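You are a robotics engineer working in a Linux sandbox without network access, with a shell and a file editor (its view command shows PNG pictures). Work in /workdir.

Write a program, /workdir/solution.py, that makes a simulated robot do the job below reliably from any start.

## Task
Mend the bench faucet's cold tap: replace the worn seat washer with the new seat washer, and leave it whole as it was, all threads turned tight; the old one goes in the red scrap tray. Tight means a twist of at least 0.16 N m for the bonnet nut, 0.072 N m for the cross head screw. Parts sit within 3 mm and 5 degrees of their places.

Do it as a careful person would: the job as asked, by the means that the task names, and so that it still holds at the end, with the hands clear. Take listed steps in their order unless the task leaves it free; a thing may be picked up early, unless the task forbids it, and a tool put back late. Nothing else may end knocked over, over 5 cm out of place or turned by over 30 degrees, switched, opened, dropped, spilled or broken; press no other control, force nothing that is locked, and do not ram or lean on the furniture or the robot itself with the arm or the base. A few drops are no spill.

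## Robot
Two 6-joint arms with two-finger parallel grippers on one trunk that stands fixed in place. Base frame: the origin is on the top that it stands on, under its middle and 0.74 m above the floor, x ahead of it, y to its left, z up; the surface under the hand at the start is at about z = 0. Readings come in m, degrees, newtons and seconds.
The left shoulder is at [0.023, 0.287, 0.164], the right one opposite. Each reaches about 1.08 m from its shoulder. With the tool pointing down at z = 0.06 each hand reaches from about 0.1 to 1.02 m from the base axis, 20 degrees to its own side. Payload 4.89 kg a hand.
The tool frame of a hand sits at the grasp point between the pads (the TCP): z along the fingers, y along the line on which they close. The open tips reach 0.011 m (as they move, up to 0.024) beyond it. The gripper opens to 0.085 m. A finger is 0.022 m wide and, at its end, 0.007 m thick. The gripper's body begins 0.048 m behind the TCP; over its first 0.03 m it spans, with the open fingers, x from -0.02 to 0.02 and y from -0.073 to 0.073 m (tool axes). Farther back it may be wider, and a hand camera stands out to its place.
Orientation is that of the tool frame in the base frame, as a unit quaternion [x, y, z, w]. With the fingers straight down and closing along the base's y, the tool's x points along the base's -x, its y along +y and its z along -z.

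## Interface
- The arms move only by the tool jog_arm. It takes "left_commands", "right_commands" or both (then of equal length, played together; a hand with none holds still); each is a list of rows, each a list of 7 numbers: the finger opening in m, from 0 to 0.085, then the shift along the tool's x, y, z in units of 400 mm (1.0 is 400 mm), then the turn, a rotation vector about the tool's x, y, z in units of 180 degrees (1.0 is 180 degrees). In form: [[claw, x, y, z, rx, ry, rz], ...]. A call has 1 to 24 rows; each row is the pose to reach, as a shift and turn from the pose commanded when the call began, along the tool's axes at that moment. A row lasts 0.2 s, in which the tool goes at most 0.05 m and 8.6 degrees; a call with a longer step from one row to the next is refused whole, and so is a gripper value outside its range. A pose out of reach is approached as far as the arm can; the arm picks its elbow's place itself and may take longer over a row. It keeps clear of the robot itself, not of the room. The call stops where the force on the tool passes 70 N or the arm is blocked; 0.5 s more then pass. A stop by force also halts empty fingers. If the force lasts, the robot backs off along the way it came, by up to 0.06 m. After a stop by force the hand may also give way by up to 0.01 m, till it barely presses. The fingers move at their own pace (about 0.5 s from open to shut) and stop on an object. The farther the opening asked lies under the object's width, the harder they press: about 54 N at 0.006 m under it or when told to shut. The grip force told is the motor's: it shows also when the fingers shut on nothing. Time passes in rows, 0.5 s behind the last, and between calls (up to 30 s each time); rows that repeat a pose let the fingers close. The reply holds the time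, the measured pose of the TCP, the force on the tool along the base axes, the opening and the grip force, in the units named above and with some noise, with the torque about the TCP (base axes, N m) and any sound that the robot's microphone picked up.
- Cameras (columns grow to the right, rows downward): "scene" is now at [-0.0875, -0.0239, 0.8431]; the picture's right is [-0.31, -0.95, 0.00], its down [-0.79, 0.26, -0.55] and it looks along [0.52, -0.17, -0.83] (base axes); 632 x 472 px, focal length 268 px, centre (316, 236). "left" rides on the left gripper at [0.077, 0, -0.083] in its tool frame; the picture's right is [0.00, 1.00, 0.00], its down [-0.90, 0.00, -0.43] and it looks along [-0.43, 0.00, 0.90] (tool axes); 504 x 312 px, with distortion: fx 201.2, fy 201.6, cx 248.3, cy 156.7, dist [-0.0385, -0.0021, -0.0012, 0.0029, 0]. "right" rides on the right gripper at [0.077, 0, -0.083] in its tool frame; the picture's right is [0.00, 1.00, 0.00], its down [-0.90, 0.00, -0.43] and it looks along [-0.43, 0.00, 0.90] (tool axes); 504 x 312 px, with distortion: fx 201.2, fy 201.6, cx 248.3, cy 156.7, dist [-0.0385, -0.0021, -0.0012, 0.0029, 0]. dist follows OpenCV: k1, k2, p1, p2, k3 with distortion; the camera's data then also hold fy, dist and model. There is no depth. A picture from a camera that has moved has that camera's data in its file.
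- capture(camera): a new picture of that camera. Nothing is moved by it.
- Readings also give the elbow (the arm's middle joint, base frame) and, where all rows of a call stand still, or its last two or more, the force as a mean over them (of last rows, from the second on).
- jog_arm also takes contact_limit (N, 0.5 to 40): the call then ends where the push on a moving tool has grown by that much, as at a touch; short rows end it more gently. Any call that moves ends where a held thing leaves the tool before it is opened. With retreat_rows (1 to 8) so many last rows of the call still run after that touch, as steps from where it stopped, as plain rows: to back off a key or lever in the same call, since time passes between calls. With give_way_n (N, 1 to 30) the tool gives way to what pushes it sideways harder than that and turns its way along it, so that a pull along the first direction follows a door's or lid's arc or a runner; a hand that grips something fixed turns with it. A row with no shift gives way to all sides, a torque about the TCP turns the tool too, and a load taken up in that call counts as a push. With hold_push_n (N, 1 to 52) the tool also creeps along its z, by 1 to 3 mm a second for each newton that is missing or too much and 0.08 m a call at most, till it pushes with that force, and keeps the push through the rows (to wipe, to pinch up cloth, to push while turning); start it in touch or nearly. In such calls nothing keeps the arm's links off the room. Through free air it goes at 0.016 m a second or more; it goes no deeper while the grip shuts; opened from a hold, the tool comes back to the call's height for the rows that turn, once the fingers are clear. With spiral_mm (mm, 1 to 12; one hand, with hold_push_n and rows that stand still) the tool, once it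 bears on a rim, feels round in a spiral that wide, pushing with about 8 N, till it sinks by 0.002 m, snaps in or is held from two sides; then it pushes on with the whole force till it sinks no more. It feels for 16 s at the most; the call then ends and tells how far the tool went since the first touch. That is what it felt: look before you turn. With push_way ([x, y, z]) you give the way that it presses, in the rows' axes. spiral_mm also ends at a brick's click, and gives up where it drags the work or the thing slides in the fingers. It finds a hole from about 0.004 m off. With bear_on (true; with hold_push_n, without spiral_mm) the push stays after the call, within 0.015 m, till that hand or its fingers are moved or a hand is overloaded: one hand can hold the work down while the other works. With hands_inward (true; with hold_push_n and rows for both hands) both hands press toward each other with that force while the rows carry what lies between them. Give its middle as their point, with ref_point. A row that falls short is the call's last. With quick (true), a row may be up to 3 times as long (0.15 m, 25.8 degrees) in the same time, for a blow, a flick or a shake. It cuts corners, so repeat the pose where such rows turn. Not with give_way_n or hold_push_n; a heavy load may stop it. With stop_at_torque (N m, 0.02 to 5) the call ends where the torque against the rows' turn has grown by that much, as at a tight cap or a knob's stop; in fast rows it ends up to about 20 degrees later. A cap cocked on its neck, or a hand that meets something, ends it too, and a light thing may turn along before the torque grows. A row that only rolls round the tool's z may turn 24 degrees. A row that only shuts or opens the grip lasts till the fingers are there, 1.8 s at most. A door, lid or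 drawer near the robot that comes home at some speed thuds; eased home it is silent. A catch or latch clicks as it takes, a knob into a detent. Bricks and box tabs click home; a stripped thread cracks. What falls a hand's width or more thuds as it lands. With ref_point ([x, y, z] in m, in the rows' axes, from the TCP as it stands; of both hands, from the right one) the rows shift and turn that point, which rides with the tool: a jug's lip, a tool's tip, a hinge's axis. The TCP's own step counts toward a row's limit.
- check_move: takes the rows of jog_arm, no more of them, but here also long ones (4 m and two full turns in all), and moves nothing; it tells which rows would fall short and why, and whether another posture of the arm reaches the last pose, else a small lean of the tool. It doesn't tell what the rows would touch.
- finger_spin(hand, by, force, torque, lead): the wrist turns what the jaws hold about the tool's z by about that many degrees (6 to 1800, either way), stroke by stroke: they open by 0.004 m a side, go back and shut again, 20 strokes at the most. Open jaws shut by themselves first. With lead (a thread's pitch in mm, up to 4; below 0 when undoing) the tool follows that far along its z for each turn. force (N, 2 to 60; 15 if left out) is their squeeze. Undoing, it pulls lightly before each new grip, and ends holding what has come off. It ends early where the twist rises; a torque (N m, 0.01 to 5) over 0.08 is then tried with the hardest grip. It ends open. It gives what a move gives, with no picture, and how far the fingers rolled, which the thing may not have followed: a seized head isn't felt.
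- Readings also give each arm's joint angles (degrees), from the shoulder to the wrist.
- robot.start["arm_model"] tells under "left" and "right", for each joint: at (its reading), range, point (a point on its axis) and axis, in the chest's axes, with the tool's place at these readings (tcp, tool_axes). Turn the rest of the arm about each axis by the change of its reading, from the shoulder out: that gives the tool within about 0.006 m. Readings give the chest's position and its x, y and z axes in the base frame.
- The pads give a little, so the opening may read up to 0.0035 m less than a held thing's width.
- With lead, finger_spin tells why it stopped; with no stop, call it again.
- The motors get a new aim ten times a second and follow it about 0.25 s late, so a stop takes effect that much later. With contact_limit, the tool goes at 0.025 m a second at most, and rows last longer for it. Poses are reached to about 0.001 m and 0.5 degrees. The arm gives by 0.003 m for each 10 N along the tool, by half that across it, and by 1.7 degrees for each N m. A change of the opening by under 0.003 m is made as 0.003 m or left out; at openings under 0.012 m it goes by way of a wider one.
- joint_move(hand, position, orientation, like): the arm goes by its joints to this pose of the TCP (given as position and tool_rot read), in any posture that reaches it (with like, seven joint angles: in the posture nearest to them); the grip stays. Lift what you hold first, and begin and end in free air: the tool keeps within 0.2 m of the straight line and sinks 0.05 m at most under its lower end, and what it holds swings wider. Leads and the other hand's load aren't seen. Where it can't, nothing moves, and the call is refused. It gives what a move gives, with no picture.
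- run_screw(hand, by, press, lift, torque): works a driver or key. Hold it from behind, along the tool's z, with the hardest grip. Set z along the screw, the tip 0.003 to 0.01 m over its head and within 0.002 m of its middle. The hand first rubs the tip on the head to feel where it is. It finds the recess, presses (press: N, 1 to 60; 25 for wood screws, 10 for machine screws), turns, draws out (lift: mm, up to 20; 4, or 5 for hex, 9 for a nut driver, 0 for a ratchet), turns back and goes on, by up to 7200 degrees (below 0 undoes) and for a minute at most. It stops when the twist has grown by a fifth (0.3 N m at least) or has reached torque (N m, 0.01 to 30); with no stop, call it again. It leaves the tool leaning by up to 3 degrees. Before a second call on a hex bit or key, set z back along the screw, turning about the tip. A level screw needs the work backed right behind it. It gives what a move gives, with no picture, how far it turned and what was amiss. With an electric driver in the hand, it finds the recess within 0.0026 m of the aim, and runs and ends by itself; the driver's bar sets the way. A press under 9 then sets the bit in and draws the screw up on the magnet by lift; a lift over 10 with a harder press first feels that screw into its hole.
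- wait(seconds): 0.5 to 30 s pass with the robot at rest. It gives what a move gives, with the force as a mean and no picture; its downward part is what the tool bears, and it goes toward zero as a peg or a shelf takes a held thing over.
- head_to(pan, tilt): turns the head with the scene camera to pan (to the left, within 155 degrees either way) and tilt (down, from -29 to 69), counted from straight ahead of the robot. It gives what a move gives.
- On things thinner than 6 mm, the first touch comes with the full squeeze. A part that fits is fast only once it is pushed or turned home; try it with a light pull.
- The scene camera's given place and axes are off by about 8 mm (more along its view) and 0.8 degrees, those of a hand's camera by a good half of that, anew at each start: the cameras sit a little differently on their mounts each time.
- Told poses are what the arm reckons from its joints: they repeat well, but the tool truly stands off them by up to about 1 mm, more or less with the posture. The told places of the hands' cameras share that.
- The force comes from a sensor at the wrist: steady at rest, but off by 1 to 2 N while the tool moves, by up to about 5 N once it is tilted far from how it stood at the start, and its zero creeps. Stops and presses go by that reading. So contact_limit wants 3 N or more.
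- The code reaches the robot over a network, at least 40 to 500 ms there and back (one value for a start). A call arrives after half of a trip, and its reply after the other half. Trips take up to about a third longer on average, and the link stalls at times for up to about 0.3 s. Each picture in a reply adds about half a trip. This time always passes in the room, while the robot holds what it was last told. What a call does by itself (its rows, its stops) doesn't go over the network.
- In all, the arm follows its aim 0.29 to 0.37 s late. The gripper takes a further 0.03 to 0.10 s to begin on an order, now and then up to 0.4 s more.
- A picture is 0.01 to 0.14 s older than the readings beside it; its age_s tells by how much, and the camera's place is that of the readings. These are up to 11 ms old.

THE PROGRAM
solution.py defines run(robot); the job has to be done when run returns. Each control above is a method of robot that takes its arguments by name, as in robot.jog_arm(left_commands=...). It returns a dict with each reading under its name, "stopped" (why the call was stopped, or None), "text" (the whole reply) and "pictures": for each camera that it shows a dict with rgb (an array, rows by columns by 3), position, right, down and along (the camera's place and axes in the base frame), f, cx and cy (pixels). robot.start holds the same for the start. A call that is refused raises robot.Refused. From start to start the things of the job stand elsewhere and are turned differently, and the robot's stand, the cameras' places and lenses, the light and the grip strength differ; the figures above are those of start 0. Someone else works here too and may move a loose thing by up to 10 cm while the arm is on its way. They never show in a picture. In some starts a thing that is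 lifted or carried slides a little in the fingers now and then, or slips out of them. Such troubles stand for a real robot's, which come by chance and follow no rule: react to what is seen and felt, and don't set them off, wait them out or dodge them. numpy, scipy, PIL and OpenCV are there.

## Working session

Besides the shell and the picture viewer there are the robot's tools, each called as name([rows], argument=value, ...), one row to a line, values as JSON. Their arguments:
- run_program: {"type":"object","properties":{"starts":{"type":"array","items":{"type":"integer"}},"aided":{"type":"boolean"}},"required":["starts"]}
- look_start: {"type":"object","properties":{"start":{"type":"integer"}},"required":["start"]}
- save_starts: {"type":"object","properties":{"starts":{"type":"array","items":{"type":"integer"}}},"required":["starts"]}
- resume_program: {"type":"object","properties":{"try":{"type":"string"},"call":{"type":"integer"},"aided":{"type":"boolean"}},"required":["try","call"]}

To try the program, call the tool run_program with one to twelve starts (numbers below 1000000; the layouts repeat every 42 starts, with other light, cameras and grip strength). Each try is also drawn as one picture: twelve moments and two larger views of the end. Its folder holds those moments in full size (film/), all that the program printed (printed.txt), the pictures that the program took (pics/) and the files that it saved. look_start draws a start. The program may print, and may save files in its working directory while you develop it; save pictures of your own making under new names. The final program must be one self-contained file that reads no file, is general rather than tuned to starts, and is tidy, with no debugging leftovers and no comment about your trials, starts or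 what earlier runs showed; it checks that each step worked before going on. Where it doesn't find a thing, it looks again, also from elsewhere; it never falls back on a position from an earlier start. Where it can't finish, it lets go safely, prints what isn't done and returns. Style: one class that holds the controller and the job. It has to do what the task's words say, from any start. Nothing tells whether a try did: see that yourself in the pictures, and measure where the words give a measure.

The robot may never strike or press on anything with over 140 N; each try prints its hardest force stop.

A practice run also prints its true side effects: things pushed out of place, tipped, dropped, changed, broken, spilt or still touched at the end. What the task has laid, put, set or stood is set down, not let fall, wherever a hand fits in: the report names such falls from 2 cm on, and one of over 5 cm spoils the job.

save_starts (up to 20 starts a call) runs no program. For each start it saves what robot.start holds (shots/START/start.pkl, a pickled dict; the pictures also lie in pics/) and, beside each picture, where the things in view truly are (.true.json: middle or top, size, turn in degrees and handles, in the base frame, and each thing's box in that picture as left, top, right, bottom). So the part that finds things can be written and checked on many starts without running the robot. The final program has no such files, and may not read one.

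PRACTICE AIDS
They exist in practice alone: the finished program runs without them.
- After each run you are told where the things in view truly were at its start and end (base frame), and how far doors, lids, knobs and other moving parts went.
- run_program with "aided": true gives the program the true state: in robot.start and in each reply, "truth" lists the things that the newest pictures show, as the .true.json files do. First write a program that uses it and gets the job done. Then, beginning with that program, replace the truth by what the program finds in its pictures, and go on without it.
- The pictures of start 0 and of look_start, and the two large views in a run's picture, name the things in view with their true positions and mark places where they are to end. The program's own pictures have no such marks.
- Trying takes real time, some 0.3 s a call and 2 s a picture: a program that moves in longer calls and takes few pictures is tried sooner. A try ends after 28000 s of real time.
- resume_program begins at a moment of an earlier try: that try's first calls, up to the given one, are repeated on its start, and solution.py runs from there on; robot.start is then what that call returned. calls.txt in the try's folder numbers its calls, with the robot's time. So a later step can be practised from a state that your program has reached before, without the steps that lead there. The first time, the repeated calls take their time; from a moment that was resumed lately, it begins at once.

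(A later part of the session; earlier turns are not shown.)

```bash
cd /workdir && sed -n 420,850p core.py
```

```text
        return FAUCET_TOP + 0.03 + (self.held.hang if self.held else FINGER_REACH)

    def route(self, goal, *onward):
        """Corners of a clear way to the goal, up, across and down, and on from there. None if there is none."""
        level = self.carry_height()
        above = lambda pose: shifted(pose, up=max(0, level - pose[2]))
        drawn_back = shifted(self.pose, back=0.05)
        starts = [[above(self.pose)]] + [[drawn_back, above(drawn_back)]] * int(abs(self.pose[4]) > 14)
        detours = [[pose_at(LOOKOUT[self.hand][:2] + np.array(shift), level + 0.02, (self.pose[3] + goal[3]) / 2)]
                   for shift in ((0.02, 0), (0.02, -0.2 * SIDE[self.hand]))]
        ways = []
        for start, detour in product(starts[::-1], [[]] + detours):
            corners = [*start, *detour, above(goal), goal, *onward]
            poses = np.concatenate([np.linspace(a, b, 9)[1:] for a, b in zip(corners, corners[1:])])
            ways.append((min(MARGIN, self.clearance(self.hand, poses).min()) - 0.003 * len(detour), corners))
        ways.sort(key=lambda way: -way[0])
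        return next((corners for room, corners in ways if room > 0 and self.reaches(corners)), None)

    def travel(self, goal):
        """Goes to a pose in free air over the top of everything on the bench."""
        sweep = np.linspace(self.pose, np.r_[self.pose[:3], goal[3:]], 13)
        cramped = abs(goal[3] - self.pose[3]) > 10 and not self.clears_open_fingers(sweep)
        if cramped or distance(goal, self.pose) > 0.015 or abs(goal[4] - self.pose[4]) > 2:
            corners = self.route(goal)
            if not corners:
                raise RuntimeError(f"the {self.hand} arm has no clear way")
            for corner in corners[:-1]:
                if np.abs(corner - self.pose).max() > 0.002 and np.abs(corner - goal).max() > 0:
                    self.move(corner)
        elif abs(goal[4]) < 1:
            self.turn_to(goal[3])
        self.move(goal)

    def look_from(self, pose):
        """Goes as far down toward a pose as the wide open fingers stay off the room."""
        column = [shifted(pose, up=up) for up in np.linspace(0.12, 0, 7)]
        self.open_wide()
        self.travel([column[0], *takewhile(self.clears_open_fingers, column)][-1])

    def hand_over(self):
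        """Puts the working hand to rest and brings the other to its lookout."""
        self.travel(np.array(LOOKOUT[self.hand], float))
        self.move(np.array(REST[self.hand], float))
        self.control(OTHER[self.hand])
        self.move(np.array(LOOKOUT[self.hand], float))

    def use(self, hand):
        if hand != self.hand:
            self.hand_over()
        if hand not in self.camera_error:
            self.calibrate_camera()

    def room_at(self, place):
        """The worker's least clearance upright over this place on the bench, at any yaw."""
        middle = self.heading(self.worker, place)
        poses = np.array([pose_at(place, 0.022, middle + turn) for turn in range(-150, 151, 50)])
        return self.clearance_above(self.worker, poses).min()

    def is_free(self, place, part, spacing=0.056):
        """Whether the worker has room at this place, so far from other parts and nearly as far from the mat's edges."""
        others = [other.foot for key, other in self.loose.items() if key is not part]
        return (distance(self.free, place).min() < 0.014 and distance(self.off_mat, place).min() > spacing - 0.02
                and all(distance(place, foot) > spacing for foot in others))

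    def free_spots(self):
        """Empty places on the mat where the worker has room: the roomy ones first, by their distance from the tap."""
        spots = sorted(self.free, key=lambda spot: distance(spot, self.tap))
        return (spot for spacing in (0.075, 0.064) for spot in spots if self.is_free(spot, self.held, spacing))

    # ------------------------------------------------------------------ seeing

    def snap(self):
        """A picture from the working hand, with colour layers that are zero on the bench's mat."""
        picture = dict(self.robot.capture(camera=self.hand)["pictures"][self.hand])
        logs = np.log(cv2.GaussianBlur(picture["rgb"].astype(np.float32), (0, 0), 0.7) + 4)
        layers = np.dstack([logs[..., 0] - logs[..., 1], logs[..., 2] - logs[..., 1], logs.mean(2)])
        if self.hand not in self.tint:
            bench = layers[:len(layers) * 3 // 5].reshape(-1, 3)
            greenest = np.median(bench[bench[:, 0] < np.percentile(bench[:, 0], 40)], 0)
            self.tint[self.hand] = np.median(bench[abs(bench - greenest)[:, :2].max(1) < 0.1], 0)
        picture["layers"] = layers - self.tint[self.hand]
        picture["error"] = self.camera_error.get(self.hand, np.zeros(6))
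        picture["loose"] = dict(self.loose)
        return picture

    @staticmethod
    def camera(picture):
        """Place and axes (as rows) of a picture's camera, corrected for how it sits on its mount."""
        axes = np.array([picture["right"], picture["down"], picture["along"]])
        error = picture["error"]
        return picture["position"] + error[:3] @ axes, Rotation.from_rotvec(error[3:]).as_matrix() @ axes

    def project(self, picture, places):
        """Pixels (column, row) of places in the base frame."""
        eye, axes = self.camera(picture)
        seen = (places - eye) @ axes.T
        x, y = np.moveaxis(seen[..., :2] / np.maximum(seen[..., 2:], 1e-3), -1, 0)
        k1, k2, p1, p2, k3 = picture["dist"]
        r2 = np.minimum(x * x + y * y, 3)
        scale = 1 + r2 * (k1 + r2 * (k2 + r2 * k3))
        return np.stack([picture["cx"] + picture["f"] * (x * scale + 2 * p1 * x * y + p2 * (r2 + 2 * x * x)),
                         picture["cy"] + picture["fy"] * (y * scale + p1 * (r2 + 2 * y * y) + 2 * p2 * x * y)], -1)

    def sample(self, picture, layers, places):
        """What three layers of a picture hold at a grid of places; not a number where it doesn't show them."""
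        pixels = self.project(picture, places).astype(np.float32)
        return cv2.remap(layers, pixels, None, cv2.INTER_LINEAR, borderValue=(np.nan,) * 3)

    def blot_out(self, picture, image, base, height):
        """Sets an image of the picture to zero where it shows an upright body over these places."""
        outline = self.project(picture, np.r_[base, base + height * UP]).clip(-3000, 3000).astype(np.int32)
        return cv2.fillConvexPoly(image, cv2.convexHull(outline), 0)

    def plan_view(self, picture, centre, height, half, cell):
        """The picture redrawn from above on a level plane: the cells' places and masks by colour."""
        places = plane(centre, height, half, cell)
        red, blue, light = np.moveaxis(self.sample(picture, picture["layers"], places), -1, 0)
        odd = (abs(red) > 0.16) | (abs(blue) > 0.2) | (abs(light + 0.25) > 0.8)
        return {"places": places, "cell": cell, "light": np.nan_to_num(light, nan=-3.0), "brown": red - blue,
                "warm": np.nan_to_num(red),
                "mat": (abs(red) < 0.12) & (abs(blue) < 0.14) & (abs(light + 0.17) < 0.73),
                "wood": (red - blue > 0.3) & (abs(red - 0.42) < 0.28) & (abs(blue + 0.37) < 0.33) & (light > -0.75),
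                "shown": ~np.isnan(light),
                "odd": odd,
                "pale": odd & (light > -0.7),
                "brass": blue < -0.5,
                "blue": blue - red > 0.5,
                "red": (red > 0.65) & (blue > -0.3),
                "yellow": (blue < -0.75) & (red < 0.7)}

    @staticmethod
    def blobs(view, mask, least):
        """The mask's patches that are at least so wide, measured in metres."""
        found, cell, corner = [], view["cell"], view["places"][0, 0]
        for contour in cv2.findContours(mask.astype(np.uint8), cv2.RETR_EXTERNAL, cv2.CHAIN_APPROX_SIMPLE)[0]:
            outline = np.ascontiguousarray(contour[:, :, ::-1])
            _, (first, second), angle = cv2.minAreaRect(outline)
            if min(first, second) * cell >= least:
                moments = cv2.moments(cv2.convexHull(outline))
                centre = corner + np.array([moments["m10"], moments["m01"], 0]) * cell / moments["m00"]
                found.append(Blob(centre, (min(first, second) + 1) * cell, (max(first, second) + 1) * cell,
                                  angle + 90 * (second > first), cv2.contourArea(outline) / (first * second)))
        return found

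    def cap_blobs(self, view, colour):
        return [blob for blob in self.blobs(view, view[colour], 0.016)
                if blob.short < 0.029 and blob.long < 0.04 and blob.fill > 0.6]

    def find_caps(self, picture):
        """The blue and the red cap, known by their size and their distance from each other."""
        view = self.plan_view(picture, (0.33, 0), CAP_HEIGHT, (0.25, 0.55), 0.001)
        pairs = [(blue.centre, red.centre) for blue in self.cap_blobs(view, "blue")
                 for red in self.cap_blobs(view, "red") if abs(distance(blue.centre, red.centre) - TAP_SPACING) < 0.01]
        return min(pairs, key=lambda pair: abs(distance(*pair) - TAP_SPACING), default=None)

    def find_driver(self, picture, near=(0.33, 0), half=(0.3, 0.75), cell=0.0015):
        """Middle of the driver's yellow handle; what looks yellow on the faucet is a reflection."""
        view = self.plan_view(picture, near, DRIVER.foot + DRIVER.sight, half, cell)
        faucet = self.tap - TAP_SPACING / 2 * unit(self.tap_yaw)
        blobs = [blob for blob in self.blobs(view, view["yellow"], 0.009)
                 if blob.short < 0.045 and blob.long < 0.13 and distance(blob.centre, faucet) > 0.19]
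        return max(blobs, key=lambda blob: blob.short * blob.long).centre if blobs else None

    def find_tray(self, picture):
        view = self.plan_view(picture, (0.33, 0), TRAY_RIM, (0.33, 0.8), 0.002)
        misfit = lambda blob: max(abs(blob.short - TRAY_SIZE[0]), abs(blob.long - TRAY_SIZE[1]))
        return min((blob for blob in self.blobs(view, view["red"], 0.07) if misfit(blob) < 0.025 and blob.fill > 0.85),
                   key=misfit, default=None)

    def dark_spots(self, view, size):
        """Lone dark patches about so wide on mat, wood or tray, darkest first, each with how brown it is."""
        cells = size / view["cell"]
        smooth = ndimage.gaussian_filter(view["light"], cells / 5.6)
        ring = np.round(1.1 * cells * unit(np.arange(0, 360, 22.5))[:, :2]).astype(int)
        around = lambda layer: np.array([np.roll(layer, shift, (0, 1)) for shift in ring])
        contrast = around(smooth).min(0) - smooth
        peaks = (contrast > 0.3) & (contrast == ndimage.maximum_filter(contrast, int(1.5 * cells)))
        peaks &= around(view["wood"] | view["mat"] | view["red"]).mean(0) > 0.7
        for peak in sorted(map(tuple, np.argwhere(peaks)), key=lambda peak: -contrast[peak]):
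            dark = view["light"] < smooth[peak] + 0.6 * contrast[peak]
            dark &= distance(view["places"], view["places"][peak]) < 1.1 * size
            for blob in self.blobs(view, dark, 0.5 * size):
                if blob.long < 1.55 * size:
                    yield blob, np.median(view["brown"][dark])

    def stands_alone(self, part, picture, seen):
        """Whether what a picture shows at this point is neither an open finger nor one of the other things."""
        column, row = self.project(picture, seen) - [picture["cx"], picture["cy"]]
        if row > 0.2 * picture["f"] and abs(column) > 0.35 * picture["f"]:
            return False
        eye = self.camera(picture)[0]
        low, *sight = eye + (seen - eye) * (np.r_[0.01, 0.05:0.15:0.01][:, None] - eye[2]) / (seen[2] - eye[2])
        others = [(place.foot, other.width * (1.3 if other.looks == part.looks else 0.8))
                  for other, place in self.loose.items() if other is not part]
        others += [(self.driver, 0.04), ((0, 0), 0.08)] + [(place, 0.1) for place in self.base.values()]
        return self.room.query(sight)[0].min() > 0.02 and all(distance(low, at) > radius for at, radius in others)

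    def find_washer(self, part, picture, near, half, cell, bias):
        """A black washer, on the board or beside it.

        At the board's edge a positive bias favours its lying on the board, a negative one on the mat.
        """
        view = self.plan_view(picture, near, 0.01, half, cell)
        eye = self.camera(picture)[0]
        patches = ndimage.label(ndimage.binary_opening(view["wood"], iterations=round(0.003 / cell)))[0]
        for blob, brown in self.dark_spots(view, part.width):
            if blob.short < 0.0105 or brown > 0.8 or not self.stands_alone(part, picture, blob.centre):
                continue
            middles = part.sight + np.array([[0], [BOARD_TOP]])
            low, high = eye + (blob.centre - eye) * (middles - eye[2]) / (0.01 - eye[2]) - part.sight * UP
            near = (patches > 0) & (distance(view["places"], low) < 0.045)
            board = view["places"][near]
            if len(board) > 20:
                nearest = patches[near] == patches[near][np.argmin(distance(board, low))]
                hull = cv2.convexHull(board[nearest, :2].astype(np.float32))
                inside = sum(cv2.pointPolygonTest(hull, tuple(place[:2]), True) for place in (low, high))
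                if inside + 0.007 + bias > 0:
                    return Place(high)
            return Place(low, edge=board[::max(1, len(board) // 1500)])
        return None

    def find_part(self, part, picture, near, half=0.14, cell=0.0005, bias=0.0):
        """The place of a loose part: of the whole, lone patches of its size, the one nearest to near."""
        picture = {**picture, "layers": self.blot_out(picture, picture["layers"].copy(), self.plinth(0.002), PLINTH[2])}
        if not part.looks:
            return self.find_washer(part, picture, near, half, cell, bias)
        view = self.plan_view(picture, near, part.sight, half, cell)
        border = ~ndimage.binary_erosion(view["shown"], iterations=round(0.003 / cell))
        steps, (least, most) = round(0.002 / cell), sorted([part.width, part.length])
        for colour in part.looks:
            mask = ndimage.binary_opening(ndimage.binary_closing(view[colour], iterations=steps), iterations=steps)
            patches = ndimage.label(mask)[0]
            blobs = [blob for blob in self.blobs(view, ~np.isin(patches, patches[border]) & mask, 0.5 * least)
                     if blob.short < 1.5 * part.width and 0.6 * part.width < blob.long < 1.8 * most
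                     and self.stands_alone(part, picture, blob.centre)]
            if blobs:
                blob = min(blobs, key=lambda blob: distance(blob.centre, near))
                return Place(blob.centre * [1, 1, 0], blob.angle)
        return None

    def on_faucet(self, places):
        """Coordinates along and across the faucet, from its middle."""
        return [(places - self.tap) @ unit(self.tap_yaw + turn) + shift for turn, shift in ((0, TAP_SPACING / 2), (90, 0))]

    def plinth(self, spare=0.0):
        """Places on the bench all over the faucet's base, and so far beyond it."""
        along, across = np.meshgrid(*(np.linspace(-half - spare, half + spare, int(half / 0.003)) for half in PLINTH[:2]))
        return (self.tap + (along.reshape(-1, 1) - TAP_SPACING / 2) * unit(self.tap_yaw)
                + across.reshape(-1, 1) * unit(self.tap_yaw + 90))

    def change(self, first, picture):
        """For each pixel 1 if it shows something new, -1 if the same as at first or a shadow, 0 if it tells nothing."""
        now = picture["layers"] - np.median(picture["layers"] - first["layers"], (0, 1))
        low, high = (bound(first["layers"], (4, 4, 1)) for bound in (ndimage.minimum_filter, ndimage.maximum_filter))
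        new = ((now < low - [0.07, 0.07, 0.3]) | (now > high + [0.07, 0.07, 0.17])).any(-1)
        votes = np.where(new, 1, -1).astype(np.float32) * (np.maximum(now, high)[..., 2] > -0.9)
        known = [(self.tap + 0.08 * UP, 0.07, 0.024), (self.driver * [1, 1, 0] + STAND_TOP * UP, 0.1, 0.022)]
        known += [(place.foot, part.length, np.hypot(part.width, part.length) / 2 + 0.008)
                  for part, place in chain(first["loose"].items(), self.loose.items())]
        for foot, height, radius in known:
            self.blot_out(picture, votes, foot + radius * unit(np.arange(0, 360, 30)), height)
        return votes

    def ground(self):
        """The bench as a grid of places at the height of the mat, the board or the faucet's steps."""
        middle, half, cell = BENCH
        views = (self.plan_view(first, middle, BOARD_TOP, half, cell) for first in self.first_pictures[self.hand])
        board = ndimage.binary_fill_holes(sum(1 * view["wood"] - view["mat"] for view in views) > 0)
        places = plane(middle, BOARD_TOP * board, half, cell)
        along, across = self.on_faucet(places)
        for length, width, height in (PLINTH, DECK):
            places[(abs(along) < length + 0.002) & (abs(across) < width + 0.002), 2] = height
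        places[np.hypot(np.maximum(0, abs(along) - TAP_SPACING / 2), across) < PLATE_RADIUS, 2] = NUT.foot
        return places

    def find_change(self, part):
        """The rough place of a part: what is new on the bench or the deck since the first pictures.

        The screw shows less than any thing that was only nudged, so for it just a small, lone patch counts.
        """
        self.use(next(iter(self.first_pictures), self.hand))
        firsts, places = self.first_pictures[self.hand], self.ground()
        levels, middles = places[..., 2], places + min(part.width, part.length) / 2 * UP
        pictures = self.look_round([first["pose"] for first in firsts])
        votes = np.nan_to_num([self.sample(picture, self.change(first, picture), middles)
                               for first, picture in zip(firsts, pictures)])
        lead = np.maximum(votes, votes / 2).sum(0).clip(0) * (levels <= DECK[2]) * (distance(places, self.tap) < 0.45)
        smooth = ndimage.gaussian_filter(lead, 0.3 * np.sqrt(part.width * part.length) / BENCH[2])
        peaks = np.argwhere((smooth > 0.6) & (smooth == ndimage.maximum_filter(smooth, 41)))
        for peak in sorted(map(tuple, peaks), key=lambda peak: -smooth[peak]):
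            away = distance(places, places[peak])
            near = away < 0.8 * max(part.width, part.length)
            if part is not SCREW or smooth[~near & (away < 0.03)].max() < 0.3 * smooth[peak]:
                near &= abs(levels - levels[peak]) < 0.02
                foot = np.r_[np.average(places[near, :2], 0, lead[near] + 1e-9), levels[peak]]
                return Place(foot, None, places[(levels > foot[2]) & (away < 0.06)][::3], True)
        raise NotSeen(part.name)

    def find_screw(self, near):
        """The head of the screw as it lies on the open mat, and the heading from there to its tip."""
        view = self.plan_view(self.snap(), near, SCREW.sight, 0.025, 0.0002)
        steel = view["warm"] > np.median(view["warm"]) + 0.12
        head = view["places"].reshape(-1, 3)[ndimage.distance_transform_edt(steel).argmax()]
        shank = view["places"][steel & (abs(distance(view["places"], head) - 0.01) < 0.0035)] - head
        if len(shank) > 100:
            return Place(head * [1, 1, 0], np.degrees(np.arctan2(*shank.mean(0)[1::-1])))
        return None

    def search_part(self, part, pictures=()):
        """Finds a loose part by its looks or by what has changed; that comes first for one that was dropped."""
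        self.loose.pop(part, None)
        ways = [lambda: self.search(lambda picture: self.find_part(part, picture, *BENCH), part.name, pictures),
                lambda: self.find_change(part)]
        first, second = ways[::-1] if part in [SCREW, *self.dropped] else ways
        try:
            self.loose[part] = first()
        except NotSeen:
            self.loose[part] = second()

    def find_stand_hole(self, near):
        view = self.plan_view(self.snap(), near, STAND_TOP, 0.03, 0.0003)
        holes = [blob.centre for blob, _ in self.dark_spots(view, 0.007)]
        return min(holes, key=lambda hole: distance(hole, near), default=None)

    def find_grip_ends(self):
        """Where along the tool's z the camera sees the two ends of the held driver's yellow grip."""
        picture = self.snap()
        side, down, along = (np.array(picture[axis]) for axis in ("right", "down", "along"))
        x, z = -0.9 * down - 0.43 * along, 0.9 * along - 0.43 * down
        levels = np.arange(-0.04, 0.085, 0.0001)
        line = picture["position"] + (0.015 - CAMERA[0]) * x + (levels[:, None, None] - CAMERA[2]) * z
        strip = self.sample(picture, picture["rgb"].astype(np.float32), line + np.linspace(-4e-3, 4e-3, 9)[:, None] * side)
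        slope = ndimage.gaussian_filter1d(strip.mean(1) @ [0.5, 0.5, -1], 10, order=1)
        return levels[[np.argmax(slope * (levels < 0.005)), np.argmin(slope * (levels > 0.005))]]

    def search(self, find, what, pictures=()):
        """Looks in these pictures, then from one lookout after another, until find sees the thing."""
        for picture in chain(pictures, map(self.look_out, islice(self.lookout_shifts, len(LOOKOUT_SHIFTS)))):
            found = find(picture)
            if found is not None:
                return found
        raise NotSeen(what)

    def look_out(self, shift):
        lookout = np.array(LOOKOUT[self.hand], float) + [shift[0], shift[1] * SIDE[self.hand], 0, 0, 0]
        if self.route(lookout):
            self.travel(lookout)
        return self.snap()

    def look_round(self, poses):
        self.open_wide()
        pictures = []
        for pose in poses:
            self.travel(pose)
            pictures.append({**self.snap(), "pose": pose})
        return pictures

    def sight_caps(self):
        """Takes the first pictures from all round the tap. Gives each cap seen: picture, 0 if cold or 1 if hot, pixel."""
        yaws = sorted(self.yaws_at(self.tap, self.tap_yaw, 90))
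        poses = [pose_at(self.tap, 0.33, yaw) for yaw in yaws[::-1]] + [pose_at(self.tap, 0.23, yaw) for yaw in yaws]
        self.first_pictures[self.hand] = self.look_round(poses)
        sightings = []
        for picture, (number, colour) in product(self.first_pictures[self.hand], enumerate(("blue", "red"))):
            place = self.tap - number * TAP_SPACING * unit(self.tap_yaw)
            for blob in self.cap_blobs(self.plan_view(picture, place, CAP_HEIGHT, 0.035, 0.0004), colour)[:1]:
                sightings.append((picture, number, self.project(picture, blob.centre)))
        return sightings

    def calibrate_camera(self):
        """Learns from the two caps how the camera sits, and where the taps are."""
        for _ in range(3):
            sightings = self.sight_caps()
            seen = np.bincount([number for _, number, _ in sightings], minlength=2)
            if seen.max() >= 4:
                break
            self.note_taps(*self.search(self.find_caps, "faucet"))
        else:
            raise RuntimeError("the caps are not to be seen from near by")

        def misfit(guess):
            places = np.column_stack([guess[6:].reshape(2, 2), [CAP_HEIGHT] * 2])
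            errors = [self.project({**picture, "error": guess[:6]}, places[number]) - pixel
                      for picture, number, pixel in sightings]
            return np.r_[np.ravel(errors) / 0.6, guess[:3] / 0.004, guess[3:6] / 0.007]

        guess = np.r_[np.zeros(6), self.tap[:2], (self.tap - TAP_SPACING * unit(self.tap_yaw))[:2]]
        fit = least_squares(misfit, guess, x_scale=0.003, loss="soft_l1").x
        self.camera_error[self.hand] = fit[:6]
        self.first_pictures[self.hand] = [{**first, "error": fit[:6]} for first in self.first_pictures[self.hand]]
        if seen.min() >= 2:
            self.note_taps(fit[6:8], fit[8:10])

    def note_taps(self, cold, hot):
        self.tap = np.array([cold[0], cold[1], 0])
        self.tap_yaw = np.degrees(np.arctan2(cold[1] - hot[1], cold[0] - hot[0]))

    def map_room(self, pictures):
        """Finds the side wall and the free mat, and stacks points where things stand."""
        cell = 0.01
        views = [self.plan_view(picture, (0.42, 0.05), 0.0, (0.35, 0.9), cell / 2) for picture in pictures]
        mat, wood, red = (ndimage.binary_opening(np.any([view[colour] for view in views], 0), iterations=2)[::2, ::2]
                          for colour in ("mat", "wood", "red"))
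        places = views[0]["places"][::2, ::2]
        self.wall = places[0, mat.sum(0) >= 5, 1].max() + cell
        self.off_mat = places[~mat]
        self.free = places[ndimage.distance_transform_edt(np.pad(mat, 1))[1:-1, 1:-1] * cell > 0.035][::2]
        patches = ndimage.label(wood)[0]
        board = np.isin(patches, patches[wood & (distance(places, self.driver) < 0.06)])
        low = mat | ndimage.binary_fill_holes(board) | (places[..., 0] < 0.16)
        tall = ndimage.binary_opening(~low & ~red & (places[..., 0] > 0.38), np.ones((7, 7)))
        behind_front = places[..., 0] - np.maximum.accumulate(places[..., 0] * ~tall)
        heights = np.minimum(0.27, 2.7 * np.maximum(cell * (ndimage.distance_transform_edt(~low) - 1), behind_front))
        along, across = self.on_faucet(places)
        known = (abs(along) < 0.17) & (abs(across) < 0.1) | (distance(places, self.tray.centre) < 0.1)
        heights[known] = 0.02 * ~low[known]
        in_tray = [abs((places - self.tray.centre) @ unit(self.tray.angle + turn)) < size / 2 - 0.008
                   for turn, size in zip((90, 0), TRAY_SIZE)]
        heights[np.all(in_tray, 0)] = 0
        heights[(abs(along) < DECK[0] + cell) & (abs(across) < DECK[1] + cell)] = DECK[2] - 0.002
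        spout = [(-0.1 * k, -0.115 * k) for k in np.linspace(0, 1, 17)]
        for a, b in [(TAP_SPACING / 2, 0), (-TAP_SPACING / 2, 0)] + spout:
            heights[np.hypot(along - a, across - b) < (0.008 if b else 0.018)] = FAUCET_TOP
        heights[distance(places, self.driver) < 0.018] = FAUCET_TOP
        tops = (places + heights[..., None] * UP).reshape(-1, 3)
        points = (tops - np.arange(0, 0.27, 0.02)[:, None, None] * UP).reshape(-1, 3)
        self.room = cKDTree(points[points[:, 2] > 0.012])

    # ------------------------------------------------------------ handling parts

    def open_wide(self):
```

```bash
cd /workdir && sed -n 850,1260p core.py
```

```text
    def open_wide(self):
        self.gap[self.hand] = OPEN

    def over_tap(self, part, yaw, up=0.0):
        return pose_at(self.tap, part.foot + part.hang + up, yaw)

    def hover_over_tap(self, yaw):
        self.travel(pose_at(self.tap, self.carry_height(), yaw))

    def note_axis(self):
        """Shut on something fixed, the hand is drawn onto the tap's axis along the closing line."""
        self.axis_touches = self.axis_touches[-5:] + [(self.measured_axes()[:2, 1], self.reading("position")[:2])]
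        lines = np.array([line for line, _ in self.axis_touches] + list(0.3 * np.eye(2)))
        offsets = [line @ (place - self.tap[:2]) for line, place in self.axis_touches] + [0, 0]
        self.tap = self.tap + [*np.linalg.lstsq(lines, np.array(offsets), rcond=None)[0], 0]

    def grip_at_tap(self, part, yaw):
        self.hover_over_tap(yaw)
        self.open_for(part)
        self.settle(pose_at(self.tap, FAUCET_TOP + 0.003 + FINGER_REACH, yaw))
        if not self.feel(self.over_tap(part, yaw), force=6):
            raise Missed(f"something is in the way of the fingers at the {part.name}")
        self.settle(self.over_tap(part, yaw))
        if not self.close_on(part) or self.reading("finger_gap") < min(part.width, part.length) - 0.0035:
            self.open_for(part)
            raise Missed(f"the {part.name} is not on the tap")

    def pull_free(self):
        """Draws the held part up off the tap, with no more force than it may take. False if it stays."""
        start, force = self.height(), self.held.pull
        for pull in np.r_[np.arange(28, force, 9), force]:
            self.follow(np.r_[self.pose[:2], start + pull * GIVE, self.pose[3:]], step=0.001)
            if self.height() > start + 0.6 * pull * GIVE and self.reading("force")[2] > -min(12, 0.6 * pull):
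                return self.feel(np.r_[self.pose[:2], FAUCET_TOP + self.held.hang, self.pose[3:]], 12)
        self.relax()
        return False

    def set_down(self, pose):
        """Lowers the held part until the bench takes it, and lets go. Gives the pose where it did."""
        part = self.held
        self.travel(shifted(pose, up=0.025))
        if self.feel(shifted(pose, up=-0.006), step=0.002):
            raise RuntimeError(f"the {part.name} met nothing to stand on")
        pose = self.measured_pose()
        self.open_for(part)
        self.move(shifted(pose, up=0.05), step=0.015)
        return pose

    def note_parked(self, part, pose):
        self.parked[part] = pose_at(pose, part.hang, pose[3])
        self.loose[part] = Place(pose[:3] * [1, 1, 0])

    def park(self):
        """Stands the held part on a free spot of the mat."""
        part = self.held
        self.fitted_yaw.setdefault(part, self.pose[3])
        for spot in self.free_spots():
            pose = pose_at(spot, part.hang, self.yaws_at(spot, self.pose[3], 15, near=self.pose[3])[0])
            if self.route(pose):
                return self.note_parked(part, self.set_down(pose))
        raise RuntimeError(f"there is no room for the {part.name}")

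    def pick_up(self, part):
        """Takes a part in the way that it was held before if it still stands where it was put, else afresh."""
        pose = self.parked.pop(part, None)
        if pose is not None:
            self.look_from(shifted(pose, up=0.06))
            seen = self.find_part(part, self.snap(), pose[:2])
            self.loose[part] = seen or self.loose[part]
            if seen and distance(seen.foot, pose) < 0.009:
                self.open_for(part)
                self.settle(shifted(pose, up=0.05))
                if self.feel(pose, force=5):
                    self.settle(pose)
                    self.close_on(part)
                if not self.holds_round_sides(part):
                    self.let_be(part)
        if not self.held:
            self.take_loose(part)
        del self.loose[part]
        self.rise(0.03)

    def lower_onto_tap(self, part, seat):
        """Lowers the held part to its seat, feeling round the axis for the way in. False if there is none.

        A part that stops too high may only have slid in the fingers; setting it on its rim tells which it is.
        """
        fit, yaw = FITS[part], seat[3]
        self.travel(pose_at(seat, self.carry_height(), *seat[3:]))
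        rings = [radius * unit(yaw + turn) for radius in (0.001, 0.002) for turn in np.arange(0, 360, 0.06 / radius)]
        slack = fit.slack
        for trial, shift in enumerate([np.zeros(3)] * 2 + rings):
            if trial % 6 == 1 and fit.sink:
                slack = self.touch_down(seat + [*(0.005 * unit(yaw + 90)), 0, 0], fit.clear) - fit.sink
                self.move(shifted(self.pose, up=0.006))
            self.touch_down(seat + [*shift, 0, 0], fit.clear)
            if fit.shove:
                self.bear(fit.shove)
                self.bear(2)
            if self.height() - seat[2] < slack:
                return True
            self.move(shifted(self.pose, up=0.006))
        return False

    def put_on_tap(self, part, yaw):
        for _ in range(3):
            if self.lower_onto_tap(part, self.over_tap(part, yaw)):
                return
            self.take_afresh(part)
        raise RuntimeError(f"the {part.name} doesn't go into its place")

    def press_home(self, part):
        """Lets go and presses on the part's top with the fingertips. True if it is down as far as it belongs."""
        fit = FITS[part]
        top = pose_at(self.tap, fit.top + FINGER_REACH, self.pose[3])
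        self.open_for(part)
        self.move(shifted(top, up=0.014), step=0.015)
        self.set_fingers(fit.spread)
        standing = self.touch_down(top, 0.014)
        for push in (fit.push, 1.25 * fit.push) if fit.push and standing < 0.006 else ():
            self.follow(shifted(self.pose, up=-push * GIVE - max(0, standing)), step=0.002)
            self.bear(3)
            standing = self.height() - top[2]
            if standing < 0.001:
                break
        self.rise(0.012)
        return -0.0028 < standing < 0.0016

    # ------------------------------------------------------------- loose parts

    @staticmethod
    def pinch(foot, yaws, lean, pad):
        """Poses with the fingertips just over the ground, and a part at this offset along the pads' width."""
        sine, axes = np.sin(np.radians(lean)), frame([(0, 0, 0, yaw, lean) for yaw in yaws])
        tips = foot + (0.0015 + FINGER_HALF_WIDTH * abs(sine) + pad * sine) * UP - pad * axes[..., 0]
        return np.column_stack([tips - FINGER_REACH * axes[..., 2], yaws, np.full(len(yaws), lean)])

    def loose_grips(self, part, failed):
        """Poses that hold a loose part, and their costs: dear are leaning, neighbours and yaws that have failed."""
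        foot, angle, edge, _ = self.loose[part]
        room = self.room.data[self.room.query_ball_point(foot, 0.06)]
        plinth = self.plinth()
        around = [edge, room[room[:, 2] > foot[2]], plinth[(distance(plinth, foot) < 0.06) & (foot[2] < PLINTH[2])]]
        around += [place.foot + other.width / 2 * unit(np.arange(0, 360, 30))
                   for other, place in self.loose.items() if other is not part]
        around = np.concatenate(around) - foot
        yaws = np.arange(-240.0, 241, 10)
        ahead = around @ unit(yaws).T
        across = abs(around @ unit(yaws + 90).T) - max(part.width, part.length) / 2 - 0.016
        askew = 0 if angle is None else 4 * np.sin(np.radians((1 if part is CARTRIDGE else 2) * (yaws - angle))) ** 2
        askew += sum(30 * np.cos(np.radians(yaws - yaw)) ** 4 for yaw in failed)
        poses, costs = [], []
        for lean in (0, 15, -15, 25, -25, 35, 45, 55):
            sine, cosine = np.sin(np.radians(lean)), np.cos(np.radians(lean))
            middle = -np.sign(lean) * min(FINGER_HALF_WIDTH, 0.005 + 0.00012 * abs(lean))
            pads = np.clip(middle + np.array([0, 0.004, -0.004, 0.007, -0.007]), -FINGER_HALF_WIDTH, FINGER_HALF_WIDTH)
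            beside = abs(ahead - pads[:, None, None] * cosine) - FINGER_HALF_WIDTH * cosine - 0.008 * abs(sine)
            spare = np.maximum(beside, across).min(1, initial=0.006)
            cost = 100 * abs(pads - middle)[:, None] - 250 * spare + 5 * (spare < 0.0015) + 10 * (spare < -0.002)
            poses.append(self.pinch(foot, yaws, lean, pads[cost.argmin(0), None]))
            costs.append(cost.min(0) + askew + 1.5 * (lean != 0) + abs(lean) / 25)
        return np.concatenate(poses), np.concatenate(costs)

    def grip_choices(self, part, failed=()):
        """For each hand the grips that its arm has room for, best first; the better hand comes first."""
        poses, costs = self.loose_grips(part, failed)
        change, choices = abs(poses[:, 3:] - self.pose[3:]), []
        helping = 50 if self.is_free(self.loose[part].foot, part) else 4
        for hand in SIDE:
            clearance = self.clearance_above(hand, poses)
            cost = costs + helping * (hand != self.worker) + 2 * (hand != self.hand) - 30 * np.minimum(clearance, 0.07)
            cost += 500 * np.maximum(0, MARGIN - clearance) + change.sum(1) / 300 + (change.max(1) > 3)
            order = [k for k in np.argsort(cost) if clearance[k] > LEAST_MARGIN]
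            if order:
                choices.append((cost[order[0]], hand, poses[order]))
        return [choice[1:] for choice in sorted(choices, key=lambda choice: choice[0])]

    def plan_grip(self, part, failed):
        """Changes to the hand that takes a loose part best, and gives the pose."""
        for hand, poses in self.grip_choices(part, failed):
            self.use(hand)
            for pose in poses[:40]:
                if self.route(shifted(pose, back=0.06), pose):
                    return pose
        raise RuntimeError(f"no hand can reach the {part.name}")

    def look_closely(self, part, bias):
        """The place of the part under the hand. A rough place stands unless the picture betters it."""
        place = self.loose[part]
        seen = self.find_part(part, self.snap(), place.foot, bias=bias)
        if not place.rough:
            return seen
        agrees = seen and seen.foot[2] == place.foot[2] and distance(seen.foot, place.foot) < 0.025
        return place._replace(foot=seen.foot, angle=seen.angle) if agrees else place

    def shut_at(self, part, pose, back):
        """Feels its way down, then along the fingers to the pose, and shuts. If that gives no grip, goes back again."""
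        spare, level = max(0, part.length - part.width) + 0.015, self.pose[2]
        self.open_for(part, spare)
        with suppress(OutOfReach):
            if self.feel(shifted(pose, back=back), force=6):
                self.settle(shifted(pose, back=back))
                self.feel(pose)
        if np.linalg.norm(self.reading("position") - pose[:3]) > 0.004 or not self.close_on(part):
            self.open_for(part, spare)
            self.move(shifted(self.measured_pose(), back=back), step=0.015)
            self.rise(max(0, level - self.pose[2]))

    def grip_loose(self, part):
        """Shuts a hand on a loose part, wherever and however it lies."""
        failed, looks = [], 0
        for _ in range(18):
            pose, before = self.plan_grip(part, failed), self.loose[part]
            back = 0.06 + max(0, before.foot[2] - BOARD_TOP)
            self.look_from(shifted(pose, back=back))
            seen = self.look_closely(part, (0.0, 0.008, -0.008)[len(failed) % 3])
            if not seen:
                self.search_part(part)
                if distance(self.loose[part].foot, before.foot) < 0.015:
                    self.loose[part] = self.loose[part]._replace(rough=True)
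                else:
                    failed, looks = [], 0
                continue
            if distance(seen.foot, before.foot) > 0.02:
                failed, looks = [], 0
            self.loose[part], hand, looks = seen, self.hand, looks + 1
            looked_from, pose = pose, self.plan_grip(part, failed)
            changed = distance(pose, looked_from) > 0.012 or any(abs(pose - looked_from)[3:] > 10)
            if hand != self.hand or changed and looks < 3:
                continue
            if changed:
                self.look_from(shifted(pose, back=back))
            self.shut_at(part, pose, back - 0.005)
            if self.held:
                return
            failed, looks = failed + [pose[3]], 0
            if seen.rough:
                self.search_part(part)
        raise RuntimeError(f"the {part.name} can't be gripped")

    def shift_loose(self, lean, turn=0):
        """Carries the part just gripped to a free spot and sets it down at this lean. Gives the hand's yaw there."""
        part, held = self.held, self.measured_pose()
        middle = min(part.width, part.length) / 2 * UP
        offset = (self.loose[part].foot + middle - held[:3]) @ frame(held)
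        self.move(shifted(held, up=0.008, back=0.01), step=0.005)
        for spot in self.free_spots():
            for yaw in self.yaws_at(spot, held[3], 30, near=held[3] + turn):
                pose = np.r_[spot + middle + 0.001 * UP - frame((0, 0, 0, yaw, lean)) @ offset, yaw, lean]
                if self.clearance_above(self.hand, pose)[0] > (MARGIN if lean < 60 else LEAST_MARGIN) and self.route(pose):
                    self.set_down(pose)
                    self.loose[part] = Place(spot)
                    return yaw
        raise RuntimeError(f"there is no room for the {part.name}")

    def round_at(self, part, pose):
        """Shuts again at this pose, which centres the part along the closing line. True if on its round sides."""
        self.open_for(part, np.hypot(part.width, part.length) - part.width + 0.022)
        self.turn_to(pose[3])
        self.settle(pose)
        self.close_on(part)
        return self.holds_round_sides(part)

    def take_loose(self, part):
        """Ends with the worker holding the part upright and centred between its fingers."""
        for _ in range(8):
            self.grip_loose(part)
            pose, foot = self.measured_pose(), self.loose[part].foot
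            if self.hand != self.worker or abs(pose[4]) > 2 or not self.is_free(foot, part):
                self.shift_loose(pose[4])
                continue
            self.loose[part] = Place(pose[:3] * [1, 1, 0])
            yaws = [self.yaws_at(pose, pose[3] + turn, 180, near=pose[3])[0] for turn in (90, 0, 135, 45)]
            if part is CARTRIDGE and self.upend_cartridge(*yaws[:2]):
                continue
            round_at = lambda yaws: [yaw for yaw in yaws if self.round_at(part, pose_at(pose, part.hang, yaw))]
            sides = round_at(yaws[:2]) or round_at(yaws[2:])
            if len(sides) == 2 and (part is not NUT or self.find_flats(NUT)):
                return
            self.let_be(part)
            if len(sides) == 1:
                self.upend(part, sides[0])
        raise RuntimeError(f"the {part.name} can't be stood upright")

    def find_flats(self, part):
        """Shuts on a six-sided part, at other yaws if need be, until the pads lie on two flats."""
        pose = self.pose
        for turn in (0, 20, -20, 40):
            self.open_for(part)
            self.turn_to(pose[3] + turn)
            if not self.close_on(part) or self.reading("finger_gap") < part.width + 0.0005:
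                return self.held is not None
        return True

    def let_be(self, part):
        self.open_for(part, 0.04)
        self.rise(0.06)

    def upend_cartridge(self, aside, across):
        """Looks along the last grip's closing line to see which way the brass stem points. False if that is up."""
        foot = self.loose[CARTRIDGE].foot
        self.let_be(CARTRIDGE)
        self.turn_to(aside)
        view = self.plan_view(self.snap(), foot, 0.005, 0.025, 0.0005)
        stem = np.median(view["places"][view["brown"] > np.percentile(view["brown"], 97)], 0) - foot
        if abs(stem @ unit(aside)) > 0.008:
            self.feel(pose_at(foot, CARTRIDGE.hang, aside))
            return False
        yaw = across + 180 * (stem @ unit(across) > 0)
        self.loose[CARTRIDGE] = Place(foot + (stem @ unit(yaw) + 0.014) * unit(yaw))
        self.upend(CARTRIDGE, yaw)
        return True

    def upend(self, part, yaw):
        """Takes a part by its round sides and tips it by a quarter turn, the end on the camera's side going up."""
        foot, pad = self.loose[part].foot, min(0, part.length / 2 - 0.0115)
        for lean in (-15, 0) if part.width > 0.02 else (0,):
            pose = self.pinch(foot, [self.nearest_yaw(foot, yaw)], lean, pad)[0]
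            if self.route(shifted(pose, up=0.05), pose):
                self.travel(shifted(pose, up=0.05))
                self.open_for(part, 0.03)
                if self.feel(pose) and self.close_on(part):
                    return self.shift_loose(66)
                self.let_be(part)
        return yaw

    def take_afresh(self, part):
        """Puts the held part down and takes it again; a cap, nut or handle that has tumbled is turned over."""
        self.park()
        yaw = self.parked.pop(part)[3]
        if part in self.dropped and part in (CAP, NUT, HANDLE):
            self.upend(part, self.upend(part, yaw))
        self.pick_up(part)

    def retrieve(self, part):
        """Finds a part that has slipped out, back on the tap or on the bench, and stands it on the mat."""
        self.loose.pop(part, None)
        self.open_for(part)
        self.rise(0.04)
        with suppress(Missed):
            if distance(self.pose, self.tap) < 0.1 and part is NUT:
                self.take_off_nut()
            elif distance(self.pose, self.tap) < 0.1:
                self.take_off(part)
        if part not in self.loose:
            self.search_part(part)
        self.lay_ready(part)

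    def take_screw(self):
        """Moves the lying screw onto the open mat and takes it by its head, its tip away from the camera."""
        for _ in range(6):
            self.grip_loose(SCREW)
            yaw = self.shift_loose(self.pose[4], turn=60)
            self.use(self.worker)
            self.open_wide()
            seen = self.loose[SCREW]._replace(angle=yaw)
            for _ in range(3):
                yaw = self.nearest_yaw(seen.foot, seen.angle)
                self.travel(pose_at(seen.foot + 0.02 * unit(yaw), 0.06, yaw))
                seen = self.find_screw(seen.foot) or seen
            if abs((seen.angle - yaw + 180) % 360 - 180) < 6:
                self.shut_at(SCREW, self.pinch(seen.foot, [yaw], 0, SCREW_HEAD[0])[0], 0.03)
                if self.held:
                    del self.loose[SCREW]
                    return self.rise(0.03)
        raise RuntimeError("the screw can't be taken by its head")

    def screw_seat(self):
        """The roomiest pose that has the held screw upright in the handle, the fingers' edge on the handle's top."""
        poses = np.array([(0, 0, 0, yaw, SCREW_LEAN) for yaw in self.yaws_at(self.tap, 0, 10)])
        poses[:, :3] = self.tap + (HANDLE_TOP + 0.0045) * UP - frame(poses) @ SCREW_HEAD
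        for pose in poses[np.argsort(-self.clearance_above(self.hand, poses))]:
            if self.route(pose):
                return pose
        raise RuntimeError("the hand has no room to set the screw in")

    # -------------------------------------------------------------- the driver

    def locate_driver(self, yaw):
        """Two sightings a quarter turn apart: the driver stands where their upright planes cross."""
        self.open_wide()
        for _ in range(4):
            yaws = self.yaws_at(self.driver, yaw + 90, 180, near=yaw)[:1] + [yaw]
            planes = []
            for look in yaws:
                self.travel(pose_at(self.driver, 0.22, look))
                picture = self.snap()
                middle = self.find_driver(picture, self.driver, 0.15, 0.0005)
                if middle is not None:
                    normal = np.cross(middle - self.camera(picture)[0], UP)[:2]
                    planes.append((normal, normal @ middle[:2], middle))
            if len(planes) < 2:
                self.driver = self.search(self.find_driver, "screwdriver")
            elif max(distance(plane[2], self.driver) for plane in planes) > 0.025:
                self.driver = planes[1][2]
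            else:
                self.driver = np.r_[np.linalg.solve([p[0] for p in planes], [p[1] for p in planes]), 0]
                return
        raise RuntimeError("the screwdriver can't be located")

    def take_driver(self):
        """Draws the driver from its stand by two flats of its handle, and notes where its tip is."""
        for _ in range(4):
            yaw = self.yaws_at(self.driver, self.driver_yaw, 60)[0]
            self.locate_driver(yaw)
            self.open_for(DRIVER)
            self.settle(pose_at(self.driver, 0.19, yaw))
            if self.feel(pose_at(self.driver, DRIVER.foot + DRIVER.hang, yaw), force=5) and self.find_flats(DRIVER):
                break
            self.open_for(DRIVER)
            self.rise(0.08)
```

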